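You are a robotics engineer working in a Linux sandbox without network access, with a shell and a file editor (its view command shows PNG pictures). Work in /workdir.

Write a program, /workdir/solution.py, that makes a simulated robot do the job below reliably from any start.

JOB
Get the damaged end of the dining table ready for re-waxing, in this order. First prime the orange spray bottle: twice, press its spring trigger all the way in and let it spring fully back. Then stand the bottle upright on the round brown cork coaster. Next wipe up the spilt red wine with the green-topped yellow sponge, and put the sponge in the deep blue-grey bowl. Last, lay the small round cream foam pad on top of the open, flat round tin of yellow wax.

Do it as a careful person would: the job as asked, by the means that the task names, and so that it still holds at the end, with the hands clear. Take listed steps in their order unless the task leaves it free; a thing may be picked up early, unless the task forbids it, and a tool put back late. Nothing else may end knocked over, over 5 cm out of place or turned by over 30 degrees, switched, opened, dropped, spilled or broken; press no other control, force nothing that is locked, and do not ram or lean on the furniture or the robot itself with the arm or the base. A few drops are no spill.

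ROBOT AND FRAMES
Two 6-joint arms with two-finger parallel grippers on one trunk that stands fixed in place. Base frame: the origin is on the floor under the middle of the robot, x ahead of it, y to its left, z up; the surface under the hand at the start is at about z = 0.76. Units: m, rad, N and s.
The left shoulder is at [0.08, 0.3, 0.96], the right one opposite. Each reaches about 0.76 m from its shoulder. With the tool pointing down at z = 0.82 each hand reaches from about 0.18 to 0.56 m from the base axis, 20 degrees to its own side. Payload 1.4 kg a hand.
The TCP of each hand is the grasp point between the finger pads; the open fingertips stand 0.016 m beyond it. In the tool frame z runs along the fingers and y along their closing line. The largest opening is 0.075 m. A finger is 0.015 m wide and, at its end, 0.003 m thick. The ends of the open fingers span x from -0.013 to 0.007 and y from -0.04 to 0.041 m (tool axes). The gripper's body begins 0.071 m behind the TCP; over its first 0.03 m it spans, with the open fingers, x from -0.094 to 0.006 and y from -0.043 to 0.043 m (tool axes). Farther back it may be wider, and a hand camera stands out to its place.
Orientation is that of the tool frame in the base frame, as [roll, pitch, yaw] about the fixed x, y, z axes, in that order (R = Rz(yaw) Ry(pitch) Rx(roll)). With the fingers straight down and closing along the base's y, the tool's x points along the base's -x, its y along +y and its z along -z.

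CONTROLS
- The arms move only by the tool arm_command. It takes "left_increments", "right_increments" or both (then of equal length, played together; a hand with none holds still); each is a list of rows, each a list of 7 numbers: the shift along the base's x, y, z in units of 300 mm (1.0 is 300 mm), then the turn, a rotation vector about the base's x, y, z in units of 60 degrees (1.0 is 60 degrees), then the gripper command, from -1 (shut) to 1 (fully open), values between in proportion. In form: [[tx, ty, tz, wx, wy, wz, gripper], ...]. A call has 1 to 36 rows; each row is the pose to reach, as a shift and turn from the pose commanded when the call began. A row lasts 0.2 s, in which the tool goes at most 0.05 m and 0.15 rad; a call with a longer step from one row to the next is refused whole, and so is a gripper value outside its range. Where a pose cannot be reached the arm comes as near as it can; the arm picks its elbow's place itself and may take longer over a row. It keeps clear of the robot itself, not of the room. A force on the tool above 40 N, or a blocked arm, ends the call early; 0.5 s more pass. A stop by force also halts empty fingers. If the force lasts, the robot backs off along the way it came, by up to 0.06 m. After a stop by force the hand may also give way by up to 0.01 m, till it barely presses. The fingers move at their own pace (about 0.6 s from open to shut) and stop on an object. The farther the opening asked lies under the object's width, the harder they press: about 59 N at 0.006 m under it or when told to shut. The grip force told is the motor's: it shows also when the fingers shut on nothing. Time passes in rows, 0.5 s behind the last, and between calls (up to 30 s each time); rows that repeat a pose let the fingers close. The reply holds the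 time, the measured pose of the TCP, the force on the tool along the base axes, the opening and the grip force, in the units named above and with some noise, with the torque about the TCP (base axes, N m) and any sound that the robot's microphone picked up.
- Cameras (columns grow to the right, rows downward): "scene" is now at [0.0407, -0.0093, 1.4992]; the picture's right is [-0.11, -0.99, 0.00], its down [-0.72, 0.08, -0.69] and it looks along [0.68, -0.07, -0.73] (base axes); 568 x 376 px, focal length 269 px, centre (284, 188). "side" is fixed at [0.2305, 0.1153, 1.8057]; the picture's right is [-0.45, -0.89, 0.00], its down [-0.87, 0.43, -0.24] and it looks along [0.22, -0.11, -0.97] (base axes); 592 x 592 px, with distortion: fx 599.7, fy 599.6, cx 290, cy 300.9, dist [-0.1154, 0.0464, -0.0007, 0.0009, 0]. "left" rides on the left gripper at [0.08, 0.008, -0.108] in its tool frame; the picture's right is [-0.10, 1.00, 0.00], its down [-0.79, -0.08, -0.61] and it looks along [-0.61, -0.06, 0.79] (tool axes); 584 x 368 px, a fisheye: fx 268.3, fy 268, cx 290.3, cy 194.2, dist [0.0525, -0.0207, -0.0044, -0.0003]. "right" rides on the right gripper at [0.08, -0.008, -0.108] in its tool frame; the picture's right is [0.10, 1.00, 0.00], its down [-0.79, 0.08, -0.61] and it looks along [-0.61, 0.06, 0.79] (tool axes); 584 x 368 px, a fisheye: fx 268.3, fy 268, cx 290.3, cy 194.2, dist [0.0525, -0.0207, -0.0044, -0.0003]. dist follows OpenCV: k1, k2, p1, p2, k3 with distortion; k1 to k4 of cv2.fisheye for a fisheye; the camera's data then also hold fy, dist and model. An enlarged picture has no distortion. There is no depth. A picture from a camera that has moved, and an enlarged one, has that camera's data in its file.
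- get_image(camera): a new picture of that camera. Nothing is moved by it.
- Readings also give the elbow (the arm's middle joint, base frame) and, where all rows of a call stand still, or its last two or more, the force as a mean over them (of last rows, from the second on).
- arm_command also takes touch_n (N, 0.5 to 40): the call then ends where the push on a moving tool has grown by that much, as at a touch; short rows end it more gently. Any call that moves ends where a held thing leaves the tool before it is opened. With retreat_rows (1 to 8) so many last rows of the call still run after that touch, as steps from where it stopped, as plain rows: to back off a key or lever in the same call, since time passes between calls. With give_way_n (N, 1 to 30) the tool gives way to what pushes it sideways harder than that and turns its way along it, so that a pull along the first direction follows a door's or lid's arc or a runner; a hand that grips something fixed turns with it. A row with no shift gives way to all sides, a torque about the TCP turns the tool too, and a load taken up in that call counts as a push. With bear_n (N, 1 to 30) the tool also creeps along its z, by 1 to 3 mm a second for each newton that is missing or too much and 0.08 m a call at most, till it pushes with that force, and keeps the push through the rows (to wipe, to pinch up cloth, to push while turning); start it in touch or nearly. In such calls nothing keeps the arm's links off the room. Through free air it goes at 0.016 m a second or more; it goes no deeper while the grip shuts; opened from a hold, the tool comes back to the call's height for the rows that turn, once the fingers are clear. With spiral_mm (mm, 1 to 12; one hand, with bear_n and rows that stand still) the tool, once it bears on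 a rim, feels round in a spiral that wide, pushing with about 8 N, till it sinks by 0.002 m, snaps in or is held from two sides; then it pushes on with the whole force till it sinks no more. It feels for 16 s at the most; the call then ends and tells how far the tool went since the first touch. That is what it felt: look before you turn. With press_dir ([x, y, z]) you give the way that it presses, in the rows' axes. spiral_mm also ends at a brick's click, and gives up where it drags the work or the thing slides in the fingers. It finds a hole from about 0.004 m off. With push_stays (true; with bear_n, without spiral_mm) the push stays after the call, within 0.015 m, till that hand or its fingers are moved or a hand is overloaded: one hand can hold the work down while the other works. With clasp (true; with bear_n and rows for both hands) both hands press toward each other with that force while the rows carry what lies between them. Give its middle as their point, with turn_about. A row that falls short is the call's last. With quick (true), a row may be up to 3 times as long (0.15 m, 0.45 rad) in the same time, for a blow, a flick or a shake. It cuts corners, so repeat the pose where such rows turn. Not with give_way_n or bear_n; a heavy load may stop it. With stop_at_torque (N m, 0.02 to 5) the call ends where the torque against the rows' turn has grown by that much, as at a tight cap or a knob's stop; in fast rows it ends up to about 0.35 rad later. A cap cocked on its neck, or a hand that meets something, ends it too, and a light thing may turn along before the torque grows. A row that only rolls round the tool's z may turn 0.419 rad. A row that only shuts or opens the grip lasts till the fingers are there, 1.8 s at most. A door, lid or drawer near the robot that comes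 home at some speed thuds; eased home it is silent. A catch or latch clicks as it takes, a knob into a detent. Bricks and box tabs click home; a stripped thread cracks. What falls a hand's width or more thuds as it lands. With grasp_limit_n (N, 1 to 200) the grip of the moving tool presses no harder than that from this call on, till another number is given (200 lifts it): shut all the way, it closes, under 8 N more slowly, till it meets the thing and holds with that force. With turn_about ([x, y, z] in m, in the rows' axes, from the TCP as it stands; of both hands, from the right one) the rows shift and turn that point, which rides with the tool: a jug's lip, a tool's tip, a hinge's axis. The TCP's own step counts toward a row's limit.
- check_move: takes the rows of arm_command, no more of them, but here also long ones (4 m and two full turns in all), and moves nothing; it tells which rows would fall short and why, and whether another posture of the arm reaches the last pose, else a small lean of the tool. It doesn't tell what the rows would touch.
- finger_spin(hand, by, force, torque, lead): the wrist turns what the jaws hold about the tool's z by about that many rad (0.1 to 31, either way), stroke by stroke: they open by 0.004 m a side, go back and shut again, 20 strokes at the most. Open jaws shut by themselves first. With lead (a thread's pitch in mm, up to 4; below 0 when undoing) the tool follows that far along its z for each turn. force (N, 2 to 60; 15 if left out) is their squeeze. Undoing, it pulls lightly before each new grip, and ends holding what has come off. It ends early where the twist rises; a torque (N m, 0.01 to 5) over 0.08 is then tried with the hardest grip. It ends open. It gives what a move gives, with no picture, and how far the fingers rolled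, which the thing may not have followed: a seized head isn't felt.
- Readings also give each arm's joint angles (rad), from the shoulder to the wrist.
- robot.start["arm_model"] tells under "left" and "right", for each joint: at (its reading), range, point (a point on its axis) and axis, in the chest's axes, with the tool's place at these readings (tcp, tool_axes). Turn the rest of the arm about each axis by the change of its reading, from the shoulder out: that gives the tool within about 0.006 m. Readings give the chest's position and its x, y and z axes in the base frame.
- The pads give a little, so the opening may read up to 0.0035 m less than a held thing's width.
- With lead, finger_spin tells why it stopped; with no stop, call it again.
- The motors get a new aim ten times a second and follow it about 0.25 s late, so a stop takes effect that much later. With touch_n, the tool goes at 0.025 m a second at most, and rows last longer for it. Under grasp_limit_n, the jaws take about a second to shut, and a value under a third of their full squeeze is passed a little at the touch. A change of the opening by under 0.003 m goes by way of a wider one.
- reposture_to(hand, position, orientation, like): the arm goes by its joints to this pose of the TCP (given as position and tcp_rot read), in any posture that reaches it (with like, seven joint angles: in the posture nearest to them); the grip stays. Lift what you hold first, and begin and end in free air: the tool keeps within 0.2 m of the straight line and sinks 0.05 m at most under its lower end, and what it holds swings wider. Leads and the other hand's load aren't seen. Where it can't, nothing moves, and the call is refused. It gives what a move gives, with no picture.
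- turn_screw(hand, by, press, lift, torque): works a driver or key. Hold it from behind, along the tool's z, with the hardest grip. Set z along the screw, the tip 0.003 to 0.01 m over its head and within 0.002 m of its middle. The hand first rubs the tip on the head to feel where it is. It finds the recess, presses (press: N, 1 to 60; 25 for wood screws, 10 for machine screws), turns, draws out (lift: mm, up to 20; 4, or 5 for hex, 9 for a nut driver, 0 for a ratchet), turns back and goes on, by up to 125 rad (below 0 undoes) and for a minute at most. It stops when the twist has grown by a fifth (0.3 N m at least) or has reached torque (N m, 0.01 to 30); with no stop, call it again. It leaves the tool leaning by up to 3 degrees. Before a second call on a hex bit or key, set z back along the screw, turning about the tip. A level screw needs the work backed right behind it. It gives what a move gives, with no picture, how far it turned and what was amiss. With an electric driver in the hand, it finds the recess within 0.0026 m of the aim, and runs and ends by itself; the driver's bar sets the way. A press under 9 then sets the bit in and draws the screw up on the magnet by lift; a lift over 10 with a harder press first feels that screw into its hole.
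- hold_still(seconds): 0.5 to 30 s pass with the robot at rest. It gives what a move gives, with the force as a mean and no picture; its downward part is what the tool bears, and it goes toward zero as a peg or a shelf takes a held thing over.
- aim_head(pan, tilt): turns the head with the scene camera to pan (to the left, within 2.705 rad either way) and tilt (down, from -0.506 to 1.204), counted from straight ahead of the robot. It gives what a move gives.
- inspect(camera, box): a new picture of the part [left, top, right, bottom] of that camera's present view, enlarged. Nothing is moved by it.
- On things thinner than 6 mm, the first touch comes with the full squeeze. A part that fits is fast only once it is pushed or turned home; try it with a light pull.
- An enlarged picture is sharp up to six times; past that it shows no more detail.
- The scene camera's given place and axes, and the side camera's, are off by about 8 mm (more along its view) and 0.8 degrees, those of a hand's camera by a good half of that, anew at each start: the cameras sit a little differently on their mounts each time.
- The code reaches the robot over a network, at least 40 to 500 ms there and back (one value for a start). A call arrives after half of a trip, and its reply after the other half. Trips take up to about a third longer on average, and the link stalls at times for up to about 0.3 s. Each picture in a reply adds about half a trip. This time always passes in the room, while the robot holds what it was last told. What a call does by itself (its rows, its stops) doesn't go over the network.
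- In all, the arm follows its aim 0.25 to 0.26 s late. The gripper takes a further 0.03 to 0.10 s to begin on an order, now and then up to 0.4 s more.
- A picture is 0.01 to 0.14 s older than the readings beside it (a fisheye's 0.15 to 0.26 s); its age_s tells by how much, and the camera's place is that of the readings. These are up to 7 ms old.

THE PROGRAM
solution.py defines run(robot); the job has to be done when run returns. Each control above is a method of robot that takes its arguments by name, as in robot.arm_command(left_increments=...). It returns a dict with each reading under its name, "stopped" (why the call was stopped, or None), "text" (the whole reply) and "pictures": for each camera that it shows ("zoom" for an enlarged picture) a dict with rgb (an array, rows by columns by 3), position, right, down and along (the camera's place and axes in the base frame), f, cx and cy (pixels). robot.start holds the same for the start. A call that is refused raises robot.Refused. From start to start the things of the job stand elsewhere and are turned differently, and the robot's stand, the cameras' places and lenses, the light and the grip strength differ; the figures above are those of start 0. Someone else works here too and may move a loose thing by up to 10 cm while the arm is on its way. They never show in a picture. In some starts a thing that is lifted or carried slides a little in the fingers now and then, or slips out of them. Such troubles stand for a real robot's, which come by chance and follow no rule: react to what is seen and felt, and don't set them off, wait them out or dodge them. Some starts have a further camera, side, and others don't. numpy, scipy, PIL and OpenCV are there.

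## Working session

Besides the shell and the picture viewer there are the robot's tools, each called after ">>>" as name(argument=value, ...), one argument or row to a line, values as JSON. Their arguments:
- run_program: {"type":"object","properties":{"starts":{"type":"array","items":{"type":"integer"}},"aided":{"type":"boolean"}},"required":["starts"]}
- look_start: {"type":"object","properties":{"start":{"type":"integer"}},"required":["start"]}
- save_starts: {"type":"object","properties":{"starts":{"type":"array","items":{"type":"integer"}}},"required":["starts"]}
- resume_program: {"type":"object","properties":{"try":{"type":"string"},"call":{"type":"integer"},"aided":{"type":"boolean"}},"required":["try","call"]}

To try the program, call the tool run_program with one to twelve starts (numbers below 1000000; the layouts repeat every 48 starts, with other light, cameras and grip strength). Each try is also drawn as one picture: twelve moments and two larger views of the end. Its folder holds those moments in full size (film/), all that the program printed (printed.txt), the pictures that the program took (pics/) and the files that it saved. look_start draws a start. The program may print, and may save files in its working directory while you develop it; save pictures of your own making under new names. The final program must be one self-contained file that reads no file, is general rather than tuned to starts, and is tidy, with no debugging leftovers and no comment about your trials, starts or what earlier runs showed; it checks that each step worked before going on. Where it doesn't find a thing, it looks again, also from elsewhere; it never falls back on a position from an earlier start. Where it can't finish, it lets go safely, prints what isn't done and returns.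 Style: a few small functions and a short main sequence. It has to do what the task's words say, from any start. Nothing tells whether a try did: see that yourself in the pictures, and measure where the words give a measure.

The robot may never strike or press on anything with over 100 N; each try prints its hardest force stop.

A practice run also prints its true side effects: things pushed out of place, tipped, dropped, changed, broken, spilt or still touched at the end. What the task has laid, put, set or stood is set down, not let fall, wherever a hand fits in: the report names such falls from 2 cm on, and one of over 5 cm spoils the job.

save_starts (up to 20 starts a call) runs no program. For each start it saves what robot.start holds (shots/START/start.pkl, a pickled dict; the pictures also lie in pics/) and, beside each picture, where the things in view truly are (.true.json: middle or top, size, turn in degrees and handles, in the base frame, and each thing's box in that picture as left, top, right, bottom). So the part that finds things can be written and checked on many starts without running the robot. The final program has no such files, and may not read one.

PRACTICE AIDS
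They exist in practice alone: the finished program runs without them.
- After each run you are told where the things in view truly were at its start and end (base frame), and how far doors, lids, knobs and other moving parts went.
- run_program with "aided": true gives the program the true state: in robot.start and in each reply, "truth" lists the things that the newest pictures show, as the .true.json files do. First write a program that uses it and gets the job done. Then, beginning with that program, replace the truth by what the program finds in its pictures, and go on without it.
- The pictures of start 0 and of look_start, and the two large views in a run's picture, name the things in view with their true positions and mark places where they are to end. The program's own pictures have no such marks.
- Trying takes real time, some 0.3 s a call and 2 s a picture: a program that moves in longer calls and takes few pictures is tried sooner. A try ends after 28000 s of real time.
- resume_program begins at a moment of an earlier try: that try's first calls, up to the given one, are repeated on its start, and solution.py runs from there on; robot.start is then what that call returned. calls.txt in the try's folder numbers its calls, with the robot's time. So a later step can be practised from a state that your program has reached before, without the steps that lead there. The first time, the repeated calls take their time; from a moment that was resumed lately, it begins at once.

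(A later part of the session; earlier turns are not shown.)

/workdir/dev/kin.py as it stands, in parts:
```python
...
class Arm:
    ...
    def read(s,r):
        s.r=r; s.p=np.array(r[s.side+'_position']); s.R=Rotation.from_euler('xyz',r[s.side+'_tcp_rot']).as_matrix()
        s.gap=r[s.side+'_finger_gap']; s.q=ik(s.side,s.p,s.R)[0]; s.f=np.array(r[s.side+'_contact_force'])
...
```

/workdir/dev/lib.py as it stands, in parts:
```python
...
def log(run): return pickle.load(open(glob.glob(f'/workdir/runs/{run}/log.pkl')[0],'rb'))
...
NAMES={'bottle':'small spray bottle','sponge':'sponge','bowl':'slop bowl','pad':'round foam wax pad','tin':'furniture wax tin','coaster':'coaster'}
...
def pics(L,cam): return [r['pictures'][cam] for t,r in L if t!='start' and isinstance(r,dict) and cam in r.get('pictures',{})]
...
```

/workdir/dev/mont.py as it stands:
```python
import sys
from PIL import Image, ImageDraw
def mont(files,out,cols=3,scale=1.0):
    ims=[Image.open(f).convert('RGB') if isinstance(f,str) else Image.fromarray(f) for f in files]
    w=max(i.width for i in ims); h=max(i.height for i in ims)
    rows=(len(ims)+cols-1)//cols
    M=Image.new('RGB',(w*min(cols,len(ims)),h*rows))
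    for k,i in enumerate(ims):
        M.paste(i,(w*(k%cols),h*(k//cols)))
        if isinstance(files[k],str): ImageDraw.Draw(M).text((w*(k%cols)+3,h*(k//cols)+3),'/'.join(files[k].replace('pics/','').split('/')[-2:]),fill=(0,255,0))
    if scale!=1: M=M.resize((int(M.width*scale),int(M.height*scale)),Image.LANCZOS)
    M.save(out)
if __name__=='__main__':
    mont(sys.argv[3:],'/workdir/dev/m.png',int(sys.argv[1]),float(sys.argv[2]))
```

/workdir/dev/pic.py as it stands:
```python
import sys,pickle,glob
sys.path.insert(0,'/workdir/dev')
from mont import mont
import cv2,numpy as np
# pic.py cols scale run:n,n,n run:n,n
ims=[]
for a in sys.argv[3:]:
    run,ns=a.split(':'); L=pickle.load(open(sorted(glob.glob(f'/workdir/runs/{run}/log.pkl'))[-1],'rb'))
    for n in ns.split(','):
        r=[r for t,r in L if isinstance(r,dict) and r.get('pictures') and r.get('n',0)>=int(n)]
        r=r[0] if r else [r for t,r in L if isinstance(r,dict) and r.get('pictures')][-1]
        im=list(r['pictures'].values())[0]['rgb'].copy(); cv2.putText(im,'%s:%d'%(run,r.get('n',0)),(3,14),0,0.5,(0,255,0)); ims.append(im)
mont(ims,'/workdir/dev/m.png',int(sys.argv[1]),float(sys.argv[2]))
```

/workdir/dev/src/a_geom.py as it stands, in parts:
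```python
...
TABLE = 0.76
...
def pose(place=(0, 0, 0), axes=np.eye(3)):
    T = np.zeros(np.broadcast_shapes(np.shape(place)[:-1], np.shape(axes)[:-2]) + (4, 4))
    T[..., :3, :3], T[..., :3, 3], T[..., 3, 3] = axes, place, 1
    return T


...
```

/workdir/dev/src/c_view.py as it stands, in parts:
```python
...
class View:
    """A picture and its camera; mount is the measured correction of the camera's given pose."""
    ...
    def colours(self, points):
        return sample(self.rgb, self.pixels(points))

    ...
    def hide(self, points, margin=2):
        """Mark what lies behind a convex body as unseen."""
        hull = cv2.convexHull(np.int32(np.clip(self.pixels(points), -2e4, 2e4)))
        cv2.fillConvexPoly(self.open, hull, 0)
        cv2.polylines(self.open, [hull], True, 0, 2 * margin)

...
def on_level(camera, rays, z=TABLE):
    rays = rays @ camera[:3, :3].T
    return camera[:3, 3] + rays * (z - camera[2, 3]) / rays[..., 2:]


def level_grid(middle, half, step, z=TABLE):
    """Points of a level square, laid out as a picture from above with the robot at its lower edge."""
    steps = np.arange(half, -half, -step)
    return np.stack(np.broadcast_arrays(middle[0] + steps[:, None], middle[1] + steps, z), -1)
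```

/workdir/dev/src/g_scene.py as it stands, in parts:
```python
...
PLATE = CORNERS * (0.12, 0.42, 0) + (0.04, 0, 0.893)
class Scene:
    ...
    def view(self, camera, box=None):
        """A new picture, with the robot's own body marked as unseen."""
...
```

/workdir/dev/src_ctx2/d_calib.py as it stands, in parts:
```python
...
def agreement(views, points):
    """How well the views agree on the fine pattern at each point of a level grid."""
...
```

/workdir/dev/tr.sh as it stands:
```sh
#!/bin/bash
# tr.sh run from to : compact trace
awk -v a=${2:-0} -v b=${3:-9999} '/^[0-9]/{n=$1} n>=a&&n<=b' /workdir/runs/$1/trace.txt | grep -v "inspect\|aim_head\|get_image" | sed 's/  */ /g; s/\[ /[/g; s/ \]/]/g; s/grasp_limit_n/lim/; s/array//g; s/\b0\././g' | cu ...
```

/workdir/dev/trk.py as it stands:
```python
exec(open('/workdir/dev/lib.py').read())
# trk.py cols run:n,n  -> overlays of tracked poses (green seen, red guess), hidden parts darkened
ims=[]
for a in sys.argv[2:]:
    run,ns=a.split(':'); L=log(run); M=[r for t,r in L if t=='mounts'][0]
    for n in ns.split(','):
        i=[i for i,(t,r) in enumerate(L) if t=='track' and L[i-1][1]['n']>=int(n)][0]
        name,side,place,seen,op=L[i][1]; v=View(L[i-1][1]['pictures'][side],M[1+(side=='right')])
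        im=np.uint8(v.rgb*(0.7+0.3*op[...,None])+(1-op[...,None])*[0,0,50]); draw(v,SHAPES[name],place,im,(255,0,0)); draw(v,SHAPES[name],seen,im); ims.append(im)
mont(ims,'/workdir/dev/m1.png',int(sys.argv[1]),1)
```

```bash
cd /workdir/dev; cat > ev.sh <<'EOF'
#!/bin/bash
# ev.sh run [from to]: events only, with call numbers
awk -v a=${2:-0} -v b=${3:-9999} '/^[0-9]/{n=$1; w=$3; if(/!!/&&!/out of reach/&&n>=a&&n<=b){x=$0; sub(/.*!!/,"!!",x); print n,w,x}; next} n>=a&&n<=b{ if($1=="T"){ if($2!=last||n>lastn+3){print n,w,$0}; last=$2; lastn=n} else print n,$0}' /workdir/runs/$1/trace.txt | grep -v "# search\|# travel\|# fingers\|T trig" | sed 's/array//g; s/(([^)]*), ([^)]*))//; s/  */ /g; s/\[ /[/g; s/ \]/]/g; s/\b0\././g' | cut -c1-130
EOF
chmod +x ev.sh; ./ev.sh 011_start0; ./tr.sh 011_start2 75 125 | grep -B8 -A3 "left the" | cut -c1-150
```

```text
41 # spill [.301 -.559 .76] 33
42 # spill [.473 .062 .76] 3567
45 # direct [1.059 inf]
45 # grip bottle left 10 [[-.092 .355 2.647 -1.341 .257 .022]]
48 # track bottle [.005 .002 -.] .371 .621
54 # track bottle [-.001 -.003 .] .408 .608
55 close_in>settle>line T bot [.491, .212, .873] -111.0 0
58 prime_bottle>press>jaws !! ['heard: click']
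58 prime_bottle>press>jaws T bot [.492, .215, .873] -114.0 1
59 # press .049 21.5 True
61 prime_bottle>press>jaws T bot [.493, .217, .873] -113.0 0
64 # track bottle [.004 .009 .] .284 .613
64 # TROUBLE the bottle is not where it was
71 # direct [.995 inf]
71 # grip bottle left 10 [[-.056 .362 2.634 -1.334 .312 .026]]
74 # track bottle [.005 .001 .] .384 .623
78 # track bottle [-.001 -.002 .001] .359 .603
79 close_in>settle>line T bot [.493, .218, .872] -112.0 0
80 prime_bottle>press>jaws !! ['heard: click']
80 prime_bottle>press>jaws T bot [.495, .221, .873] -114.0 1
81 # press .05 21.8 True
83 prime_bottle>press>jaws T bot [.492, .219, .872] -109.0 0
94 # at home bottle .135
100 # direct [2.256 inf]
100 # grip bottle left 26 [[-.37 .555 1.208 1.248 -.685 -1.367]]
104 # track bottle [.006 .004 .004] .737 .768
107 # track bottle [-. .001 -.] .819 .756
111 put_home>pick_up>jaws T bot [.494, .219, .872] -122.0 0
114 # bring 1.273 .991 [[-.158 .808 .81 .946 -.417 -.556]] [.006 .005 .004]
132 # at home bottle .001
135 # spill [.303 -.559 .76] 32
136 # spill [.253 -.555 .76] 0
137 # spill [.473 .063 .76] 3582
143 # direct [inf 1.169]
143 # grip sponge right 31 [[.426 .771 1.534 .679 -.313 -1.091]]
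147 # track sponge [-.004 -.005 -.004] .981 1.0
155 # track sponge [-. . -.] .6 1.0
158 wipe_spill>pick_up>jaws T spo [.458, -.098, .776] .793
161 # bring .067 .801 [[.697 1.2 .724 .989 -.265 -.843]] [-.004 -.005 -.004]
162 # scrub [.469 .064 .76] [.036 .044 .035] [-.045 -.035 .] [.04 .035 .]
166 # bring .675 .814 [[.448 1.168 .662 1.155 -.313 -1.099]] [-.004 -.005 -.004]
172 # wine left 0 1.0
182 find><genexpr>>look_toward T spo [.526, -.052, .795] .814
191 find><genexpr>>look_toward T spo [.527, -.052, .795] .814
209 home>find>travel T spo [.527, -.052, .796] .815
209 # bring 7.312 .902 [[.037 .573 1.812 .496 -.235 -.717]] [-.004 -.005 -.004]
211 achieve>put_home>bring T bowl [.425, -.341, .803] -89.0 0
212 achieve>put_home>bring T spo [.46, -.272, .882] .901
214 # track bowl [.014 -.007 .002] .049 .612
214 # TROUBLE the bowl is not where it was
214 # bring 2.65 .909 [[.459 .679 1.722 .392 -.022 -.061]] [-.004 -.005 -.004]
234 # at home sponge .241
240 # direct [inf 1.061]
240 # grip sponge right 31 [[.462 .681 1.712 .398 -.017 -.048]]
243 # track sponge [-.002 -.006 -.006] .977 1.0
247 # track sponge [.002 -. -.] .932 1.0
252 put_home>pick_up>jaws T spo [.457, -.102, .776] .792
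255 # bring 2.812 .902 [[-.157 .459 1.993 .479 -.28 -.912]] [-. -.006 -.006]
259 # track bowl [-.003 .011 .001] .901 .638
274 # at home sponge .019
280 # at home pad .227
286 # direct [inf 9.203]
286 # relay 5.757 [.596 -.073 .76]
289 # direct [inf 4.939]
289 # grip pad right 460 [[.354 1.446 .429 .533 .486 .478]]
294 # track pad [.002 -.002 -.01] .694 1.0
300 # track pad [.002 -.001 -.] .592 1.0
303 close_in>settle>line T pad [.706, -.132, .772] .784
309 # bring 1.475 .794 [[.535 1.005 1.31 .177 .602 .64]] [.004 -.003 -.01]
325 # direct [.563 8.161]
325 # grip pad left 459 [[-.641 1.316 .673 .395 -.229 -.236]]
330 # track pad [.003 -.005 .006] .679 1.0
333 # track pad [-. -.001 -.] .577 1.0
335 put_home>pick_up>jaws !! stopped in row 2 (left hand): the held thing left the tool; the commanded pose is now the measured on
335 put_home>pick_up>jaws T pad [.611, -.074, .772] .784
335 # TROUBLE the left arm was stopped: stopped in row 2 (left hand): the held thing left the tool; the commanded pose is now the 
345 # at home pad .188
351 # direct [.564 8.206]
351 # grip pad left 459 [[-.64 1.31 .686 .388 -.228 -.235]]
355 # track pad [.003 -.006 .005] .691 1.0
358 # track pad [-.001 -.002 -.] .596 1.0
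359 close_in>settle>line T pad [.609, -.073, .772] .784
365 put_home>pick_up>jaws T pad [.612, -.066, .772] .785
367 # bring 1.133 .835 [[-.311 1.243 .746 .367 .002 .002]] [.003 -.008 .005]
372 # track tin [.005 .003 -.005] .82 .792
377 achieve>put_home>set_down T tin [.695, .097, .771] -105.0 0
378 set_down>withdraw>jaws T pad [.695, .097, .792] .804
379 set_down>withdraw>line T tin [.694, .098, .771] -104.0 0
393 # at home pad .003
393 # cpu 66.105
 # track bottle (([-.004, -. , .002]), ([-.031, -.001, .114])) [-.005 .006 .002] .405 .927
98 147.1 close_in>settle>line L n2 d[-7. -2.1 -11.] p[.409 .261 .938] F[4.6 2.7 -.7] gap .0749/.0 
99 148.0 close_in>settle>line L n1 d[-1. -1.5 1.4] p[.407 .26 .938] F[3.7 3.1 -1.4] gap .0749/.1 
100 148.8 close_in>settle>line L n1 d[.5 -.7 1.7] p[.407 .26 .939] F[1.6 1.3 -1.5] gap .0749/.0 
101 149.7 prime_bottle>close_in>track L n1 d[. . .] p[.407 .26 .939] F[1.2 1.5 -1.2] gap .0749/.1 
 # track bottle (([-. , -.007, -.002]), ([-.045, .062, -.027])) [.01 -. -.004] .751 .923
103 151.9 close_in>settle>line L n6 d[16.2 -28.1 -24.4] p[.425 .234 .921] F[.3 1. 1.9] gap .0749/.1 
104 152.7 close_in>settle>line L n1 d[-1.3 -1.5 -5.3] p[.424 .231 .915] F[-.8 1.6 1.4] gap .0749/.1 
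105 155.8 prime_bottle>press>jaws L n2 d[. . .] p[.421 .231 .912] F[2.4 .6 -.1] gap .0285/24.2 lim=26 !! stopped in row 2 (left hand): the held thing 
 T bot [.427, .221, .874] 168.0 3
 # TROUBLE the left arm was stopped: stopped in row 2 (left hand): the held thing left the tool; the commanded pose is now the measured one
106 157.2 let_go>withdraw>jaws L n2 d[. . -.] p[.421 .231 .912] F[.9 .6 .3] gap .0749/.1 lim=200
 T bot [.432, .225, .872] 169.0 0
107 158.9 let_go>withdraw>line L n5 d[-7. 38.6 31.] p[.414 .268 .94] F[-.9 -1.6 -2.3] gap .0749/.1 
```

```bash
cd /workdir/dev; ./ev.sh 011_start2 70 106; ./tr.sh 011_start0 173 214 150| grep -v travel | awk '!/search/||++k<4'; ./tr.sh 011_start0 333 336 150; ./ev.sh 011_start46 125 | grep -v "direct\|T spo" | cut -c1-110
```

```text
70 prime_bottle>reach_for>set_down T bot [.406, .224, .873] -179.0 1
79 # direct [.096 .832]
79 # grip bottle left 14 [[.243 .546 1.778 1.077 .877 -1.242]]
83 # track bottle [.004 -. -.005] .776 .928
88 # track bottle [.002 -.002 .] .769 .929
91 prime_bottle>press>jaws !! ['heard: click']
91 prime_bottle>press>jaws T bot [.409, .225, .873] -179.0 0
92 # press .052 24.3 True
94 prime_bottle>press>jaws T bot [.409, .226, .872] -178.0 0
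97 # track bottle [-.005 .006 .002] .405 .927
102 # track bottle [.01 -. -.004] .751 .923
105 prime_bottle>press>jaws !! stopped in row 2 (left hand): the held thing left the tool; the commanded pose is now the measured 
105 prime_bottle>press>jaws T bot [.427, .221, .874] 168.0 3
105 # TROUBLE the left arm was stopped: stopped in row 2 (left hand): the held thing left the tool; the commanded pose is now the 
 # search bowl [.447 -.268 .831] [.451 -.301 .76] .431 .204
 # search bowl [.396 -.421 .83] [.403 -.43 .76] .181 .808
 # search bowl [.685 -.332 .83] [.655 -.318 .76] .488 .469
 T spo [.526, -.052, .795] .814
 T spo [.527, -.052, .795] .814
 T spo [.527, -.052, .796] .815
 # bring 7.312 .902 [[.037 .573 1.812 .496 -.235 -.717]] [-.004 -.005 -.004]
210 272.1 achieve>put_home>bring R n5 d[-11.4 -5.7 88.9] p[.516 -.068 .888] F[10.6 3.9 -.9] gap .0410/6.9 
 T spo [.529, -.052, .901] .919
211 275.1 achieve>put_home>bring R n11 d[-58.6 -212.2 -1.1] p[.456 -.277 .89] F[2.9 -.4 .1] gap .0410/6.5 
 T spo [.456, -.272, .878] .897
 T bowl [.425, -.341, .803] -89.0 0
212 276.0 achieve>put_home>bring R n1 d[. . .] p[.456 -.277 .889] F[-1. .3 -2.8] gap .0410/7.0 
 T spo [.46, -.272, .882] .901
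213 276.9 achieve>put_home>track R n1 d[-. . .] p[.456 -.277 .889] F[-1.4 .7 -2.1] gap .0410/7.0 
 # track bowl (([.014, -.007, .002]), ([-. , -.007, -.])) [.014 -.007 .002] .049 .612
 # TROUBLE the bowl is not where it was
 # bring 2.65 .909 [[.459 .679 1.722 .392 -.022 -.061]] [-.004 -.005 -.004]
 # track pad (([. , -.001, -.]), ([.011, -.017, -.])) [-. -.001 -.] .577 1.0
334 448.2 close_in>settle>line L n5 d[23.2 -7.5 -24.9] p[.607 -.078 .784] F[2. -2.6 -.4] gap .0750/.1 
335 450.3 put_home>pick_up>jaws L n2 d[. -. .] p[.609 -.079 .784] F[10.7 -8.6 -.5] gap .0437/3.1 lim=200 !! stopped in row 2 (left hand): the held thi
 T pad [.611, -.074, .772] .784
 # TROUBLE the left arm was stopped: stopped in row 2 (left hand): the held thing left the tool; the commanded pose is now the measured one
336 451.6 let_go>withdraw>jaws L n2 d[-. -. .] p[.609 -.079 .787] F[-4.7 3.5 1.3] gap .0750/.2 lim=200
 T pad [.612, -.074, .772] .784
126 # track sponge [-.002 .001 .003] .951 1.0
130 # track sponge [. -. -.] .872 1.0
135 # bring 3.628 .918 [[-.749 .088 2.594 .378 .154 1.078]] [-.001 .001 .003]
138 # scrub [.218 -.433 .76] [.057 .045 .035] [-.05 -.065 .] [.05 .045 .]
142 # bring 1.536 .823 [[-.855 .404 2.01 .595 .114 .709]] [-.001 .001 .003]
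147 # wine left 1804 .901
147 # bring .005 .831 [[-.847 .188 2.474 .348 .115 .716]] [-.001 .001 .003]
149 # scrub [.223 -.472 .76] [.043 .035 .035] [-.025 -.045 .] [.035 .045 .]
153 # bring 1.993 .823 [[-.855 .404 2.01 .595 .114 .709]] [-.001 .001 .003]
158 # wine left 1176 .901
158 # bring .002 .826 [[-.845 .187 2.475 .348 .115 .718]] [-.001 .001 .003]
160 # scrub [.223 -.472 .76] [.042 .035 .035] [-.025 -.04 .] [.035 .04 .]
164 # bring 2.043 .869 [[-.855 .404 2.01 .595 .114 .709]] [-.001 .001 .003]
170 # wine left 687 .766
170 # bring 2.921 .95 [[-.836 .137 2.537 .337 .117 .728]] [-.001 .001 .003]
173 # scrub [.214 -.459 .76] [.035 .035 .035] [-.015 -.035 .] [.035 .035 .]
177 # bring 2.041 .815 [[-.855 .404 2.01 .595 .114 .709]] [-.001 .001 .003]
182 # wine left 1483 .901
182 # TROUBLE some wine is left
182 # bring 6.531 .927 [[.483 .646 1.756 .732 .174 1.529]] [-.001 .001 .003]
200 # grip sponge right 24 [[.624 .736 1.589 .8 -.173 -1.484]]
206 # track sponge [-.002 -.001 .002] .981 1.0
210 # track sponge [-.001 .002 .] .981 1.0
217 # bring 3.969 .913 [[-.643 .088 2.592 .436 -.173 -1.426]] [-.003 . .003]
220 # scrub [.218 -.433 .76] [.036 .062 .035] [-.03 -.07 .] [.07 .035 .]
224 # bring .73 .815 [[-.989 .325 2.122 .684 -.174 -1.512]] [-.003 . .003]
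229 # wine left 0 .904
232 # bring 2.771 .903 [[.1 .215 2.337 .454 -.11 -.678]] [-.003 . .003]
237 # track bowl [.002 .001 -.002] .967 .562
241 achieve>put_home>set_down T bowl [.322, -.282, .803] -92.0 0
242 set_down>withdraw>jaws T bowl [.326, -.284, .805] -94.0 3
243 set_down>withdraw>line T bowl [.327, -.287, .803] -96.0 0
250 # at home sponge .006
256 # at home pad .189
262 # grip pad right 2 [[.362 .756 1.704 .068 .215 .293]]
266 # track pad [-.002 .002 .001] .657 1.0
273 # track pad [.001 -.001 -.] .645 1.0
276 put_home>pick_up>jaws T pad [.547, -.142, .772] .785
279 # bring 1.066 .836 [[.693 1.129 .881 .607 .395 .585]] [-. .001 .]
284 # track tin [.002 .003 .] .831 .754
292 set_down>withdraw>jaws T tin [.553, .042, .771] 24.0 0
293 set_down>withdraw>line T pad [.556, .024, .793] .805
345 # at home pad .02
345 # TROUBLE the pad did not come to rest in the middle of the tin
395 # at home pad .02
445 # relay 4.25 [.438 -.038 .76]
445 # grip pad left 433 [[-.489 1.142 .805 .782 .076 .119]]
450 # track pad [-.016 .014 -.002] .223 1.0
450 # TROUBLE the pad is not where it was
503 # at home pad .02
503 # cpu 75.825
```

```bash
cd /workdir/dev; ./tr.sh 011_start2 89 92 130; python3 pic.py 3 1 011_start2:92,92 011_start0:59,81 011_start46:288,298; python3 trk.py 3 011_start2:88,97,102 011_start0:54,64,214; cat > held.py <<'EOF'
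exec(open('lib.py').read())
L=log(sys.argv[1]); name=NAMES[sys.argv[2]]
for t,r in L:
    if t=='arm_command' and int(sys.argv[3])<=r['n']<=int(sys.argv[4]):
        s='left' if 'left_increments' in r['kw'] else 'right'
        for x in r['truth']:
            if x['name']==name: print(r['n'],r['stack'][-1],np.round(1000*(np.array(x['centre'])-r[s+'_position'])),r[s+'_position'],r[s+'_finger_gap'],x.get('tilt',''))
EOF
python3 held.py 011_start0 sponge 157 260
```

```text
89 137.8 close_in>settle>line L n5 d[4.2 -29.8 -20.7] p[.419 .226 .919] F[5. 4.1 -.9] gap .0749/.1 
90 138.6 close_in>settle>line L n1 d[.2 .2 -1.6] p[.418 .225 .917] F[3. 2. -.7] gap .0749/.0 
91 141.0 prime_bottle>press>jaws L n2 d[-. . -.] p[.416 .225 .916] F[2.9 2.1 .6] gap .0519/24.5 lim=26 !! ['heard: click']
 T trig 20.0
 T bot [.409, .225, .873] -179.0 0
92 142.1 prime_bottle>press>jaws L n2 d[. . .] p[.416 .225 .916] F[3.2 1.4 -.4] gap .0519/24.3 lim=26
 # press .052 24.3 True
157 line [ 2. 10. -6.] [0.4563, -0.1083, 0.7816] 0.0747 
158 jaws [ 1. 10. -4.] [0.4569, -0.1078, 0.7802] 0.041 
160 line [ 1. 10. -8.] [0.4528, -0.1099, 0.7917] 0.041 
161 line [ 1. 10. -7.] [0.4573, -0.1079, 0.8013] 0.041 
162 bring [-0. 13. -8.] [0.4672, 0.0522, 0.8014] 0.041 
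163 scrub [-4. 15. -5.] [0.4836, 0.06, 0.7809] 0.041 
164 scrub [-3. 15. -5.] [0.4632, 0.0626, 0.7823] 0.041 
166 line [-4. 14. -9.] [0.4599, 0.0519, 0.7985] 0.041 
167 bring [ -4.  14. -10.] [0.4566, 0.0497, 0.8041] 0.041 
168 bring [-2. 12. -9.] [0.5276, -0.0635, 0.8029] 0.041 
169 bring [-2. 11. -9.] [0.5277, -0.0634, 0.8032] 0.041 
200 travel [ 347. -178. -325.] [0.18, 0.1257, 1.1199] 0.075 
209 travel [ 215. -353. -607.] [0.3124, 0.3008, 1.4033] 0.075 
210 bring [13. 16. 13.] [0.5158, -0.0681, 0.8878] 0.041 
211 bring [ -0.   5. -12.] [0.4563, -0.2768, 0.8896] 0.041 
212 bring [ 4.  5. -7.] [0.4556, -0.2769, 0.8889] 0.041 
213 track [ 4.  5. -7.] [0.4557, -0.2769, 0.889] 0.041 
215 bring [ 4.  5. -8.] [0.4537, -0.2768, 0.9008] 0.041 
216 bring [ 6.  7. -5.] [0.4459, -0.1131, 0.9065] 0.041 
217 bring [ 7.  7. -6.] [0.4492, -0.1108, 0.8016] 0.041 
218 line [ 6.  7. -6.] [0.4459, -0.1114, 0.7911] 0.041 
220 set_down [ 6.  9. -5.] [0.4493, -0.1107, 0.7835] 0.041 
221 jaws [ 7.  9. -7.] [0.4495, -0.1103, 0.7831] 0.075 
222 line [ 22.  18. -46.] [0.434, -0.1187, 0.8217] 0.075 
223 travel [ 143.  199. -626.] [0.3131, -0.3, 1.4015] 0.075 
241 travel [ 18.  12. -60.] [0.4378, -0.1128, 0.8355] 0.075 
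242 track [ 18.  12. -60.] [0.4378, -0.1128, 0.8355] 0.075 
244 line [ 17.  12. -37.] [0.439, -0.1134, 0.8133] 0.075 
245 line [ 16.  14. -37.] [0.4403, -0.1152, 0.8126] 0.075 
246 track [ 16.  14. -36.] [0.4402, -0.1153, 0.8125] 0.075 
248 line [ 9. 13. -0.] [0.4472, -0.1137, 0.7765] 0.075 
249 line [ 2.  9. -3.] [0.4541, -0.1097, 0.7794] 0.075 
250 line [ 2.  8. -3.] [0.4538, -0.1093, 0.7794] 0.075 
251 line [ 2.  8. -3.] [0.4536, -0.1095, 0.7789] 0.075 
252 jaws [ 3.  8. -3.] [0.4536, -0.1095, 0.7787] 0.0413 
254 line [ 3.  8. -6.] [0.45, -0.1115, 0.7896] 0.041 
255 line [ 4.  7. -6.] [0.4545, -0.1089, 0.8018] 0.041 
256 bring [ 3.  8. -6.] [0.4537, -0.1107, 0.896] 0.041 
257 bring [ 3.  1. -6.] [0.4208, -0.3497, 0.8932] 0.041 
258 track [ 3.  1. -6.] [0.4209, -0.3497, 0.8932] 0.041 
260 line [ 3. -1. -6.] [0.4202, -0.3434, 0.8924] 0.041 
```

View /workdir/dev/m.png

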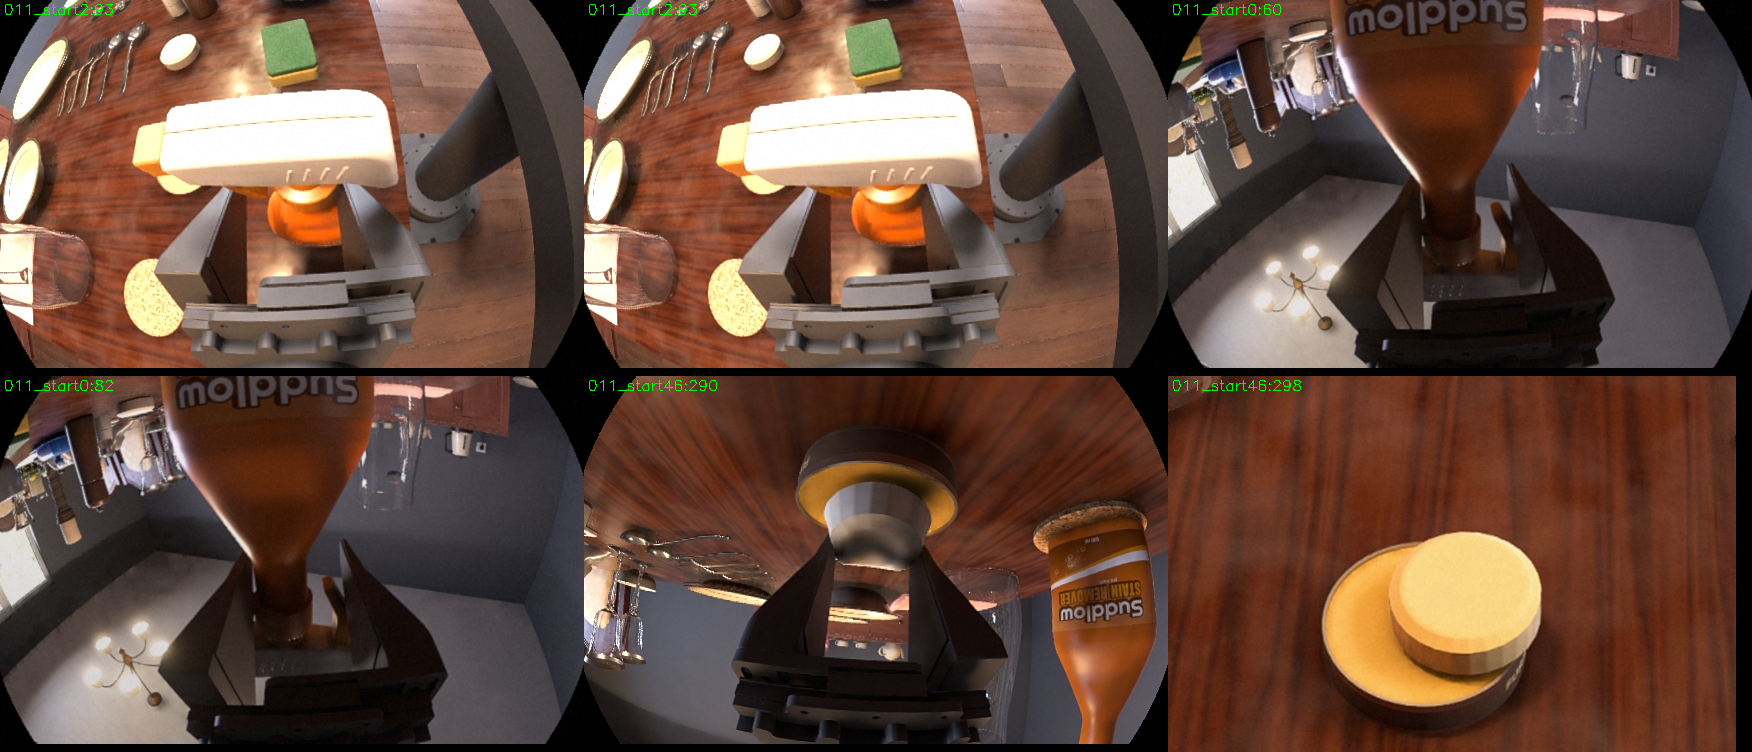

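View /workdir/dev/m1.png

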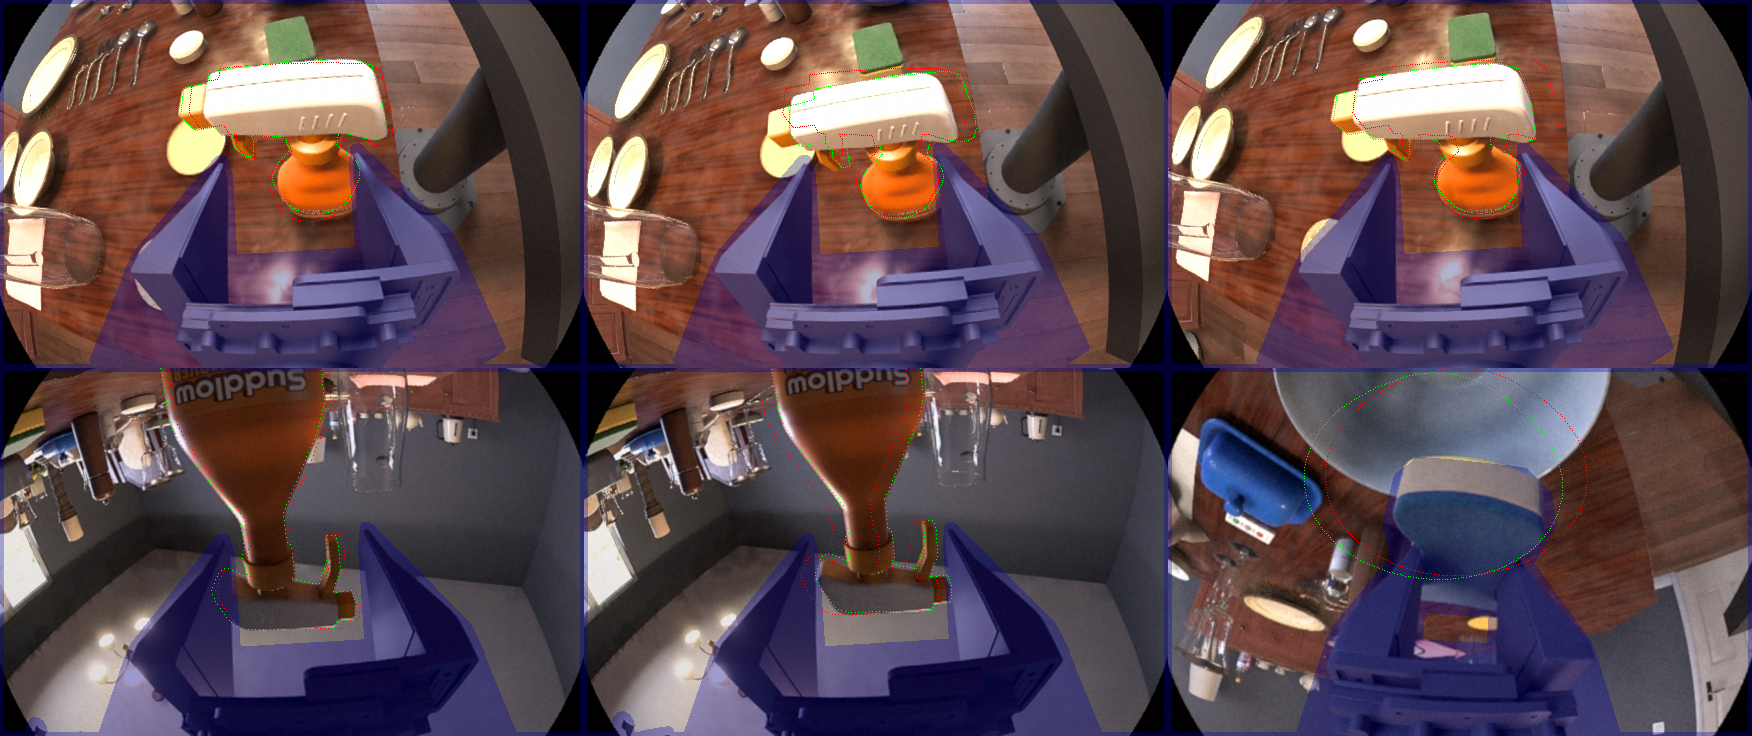

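```bash
cd /workdir/dev; cat > tb.py <<'EOF'
exec(open('lib.py').read())
ims=[]
for run in sys.argv[1:]:
    L=log(run); m=[r for t,r in L if t=='mounts'][0][0]
    V=[View(p,m) for p in pics(L,'scene')[:8]]; views=V[1:7]
    for v in views: v.hide(PLATE)
    middle=on_level(V[7].pose,np.array([0,0,1.]))
    ground = level_grid(1.15*middle, 0.66, 0.003)
    eye = np.mean([view.pose[:3, 3] for view in views], 0)
    raised = lambda height: ground + (eye - ground) * height / (eye[2] - TABLE)
    heights = np.r_[-0.76, -0.5, -0.3, -0.2, -0.1, -0.05, np.arange(-0.02, 0.305, 0.01), 0.33, 0.37, 0.42]
    scores = np.array([cv2.blur(agreement(views, raised(height)),(9,9)) for height in heights])
    flat=abs(heights[scores.argmax(0)])<0.015
    im=V[7].colours(ground); im2=im.copy(); im2[flat,1]=200; ims.append(np.vstack([im,im2]))
mont(ims,'m.png',3,1)
EOF
python3 tb.py 011_start46 011_start0 011_start2
```

```text
(no output)
```

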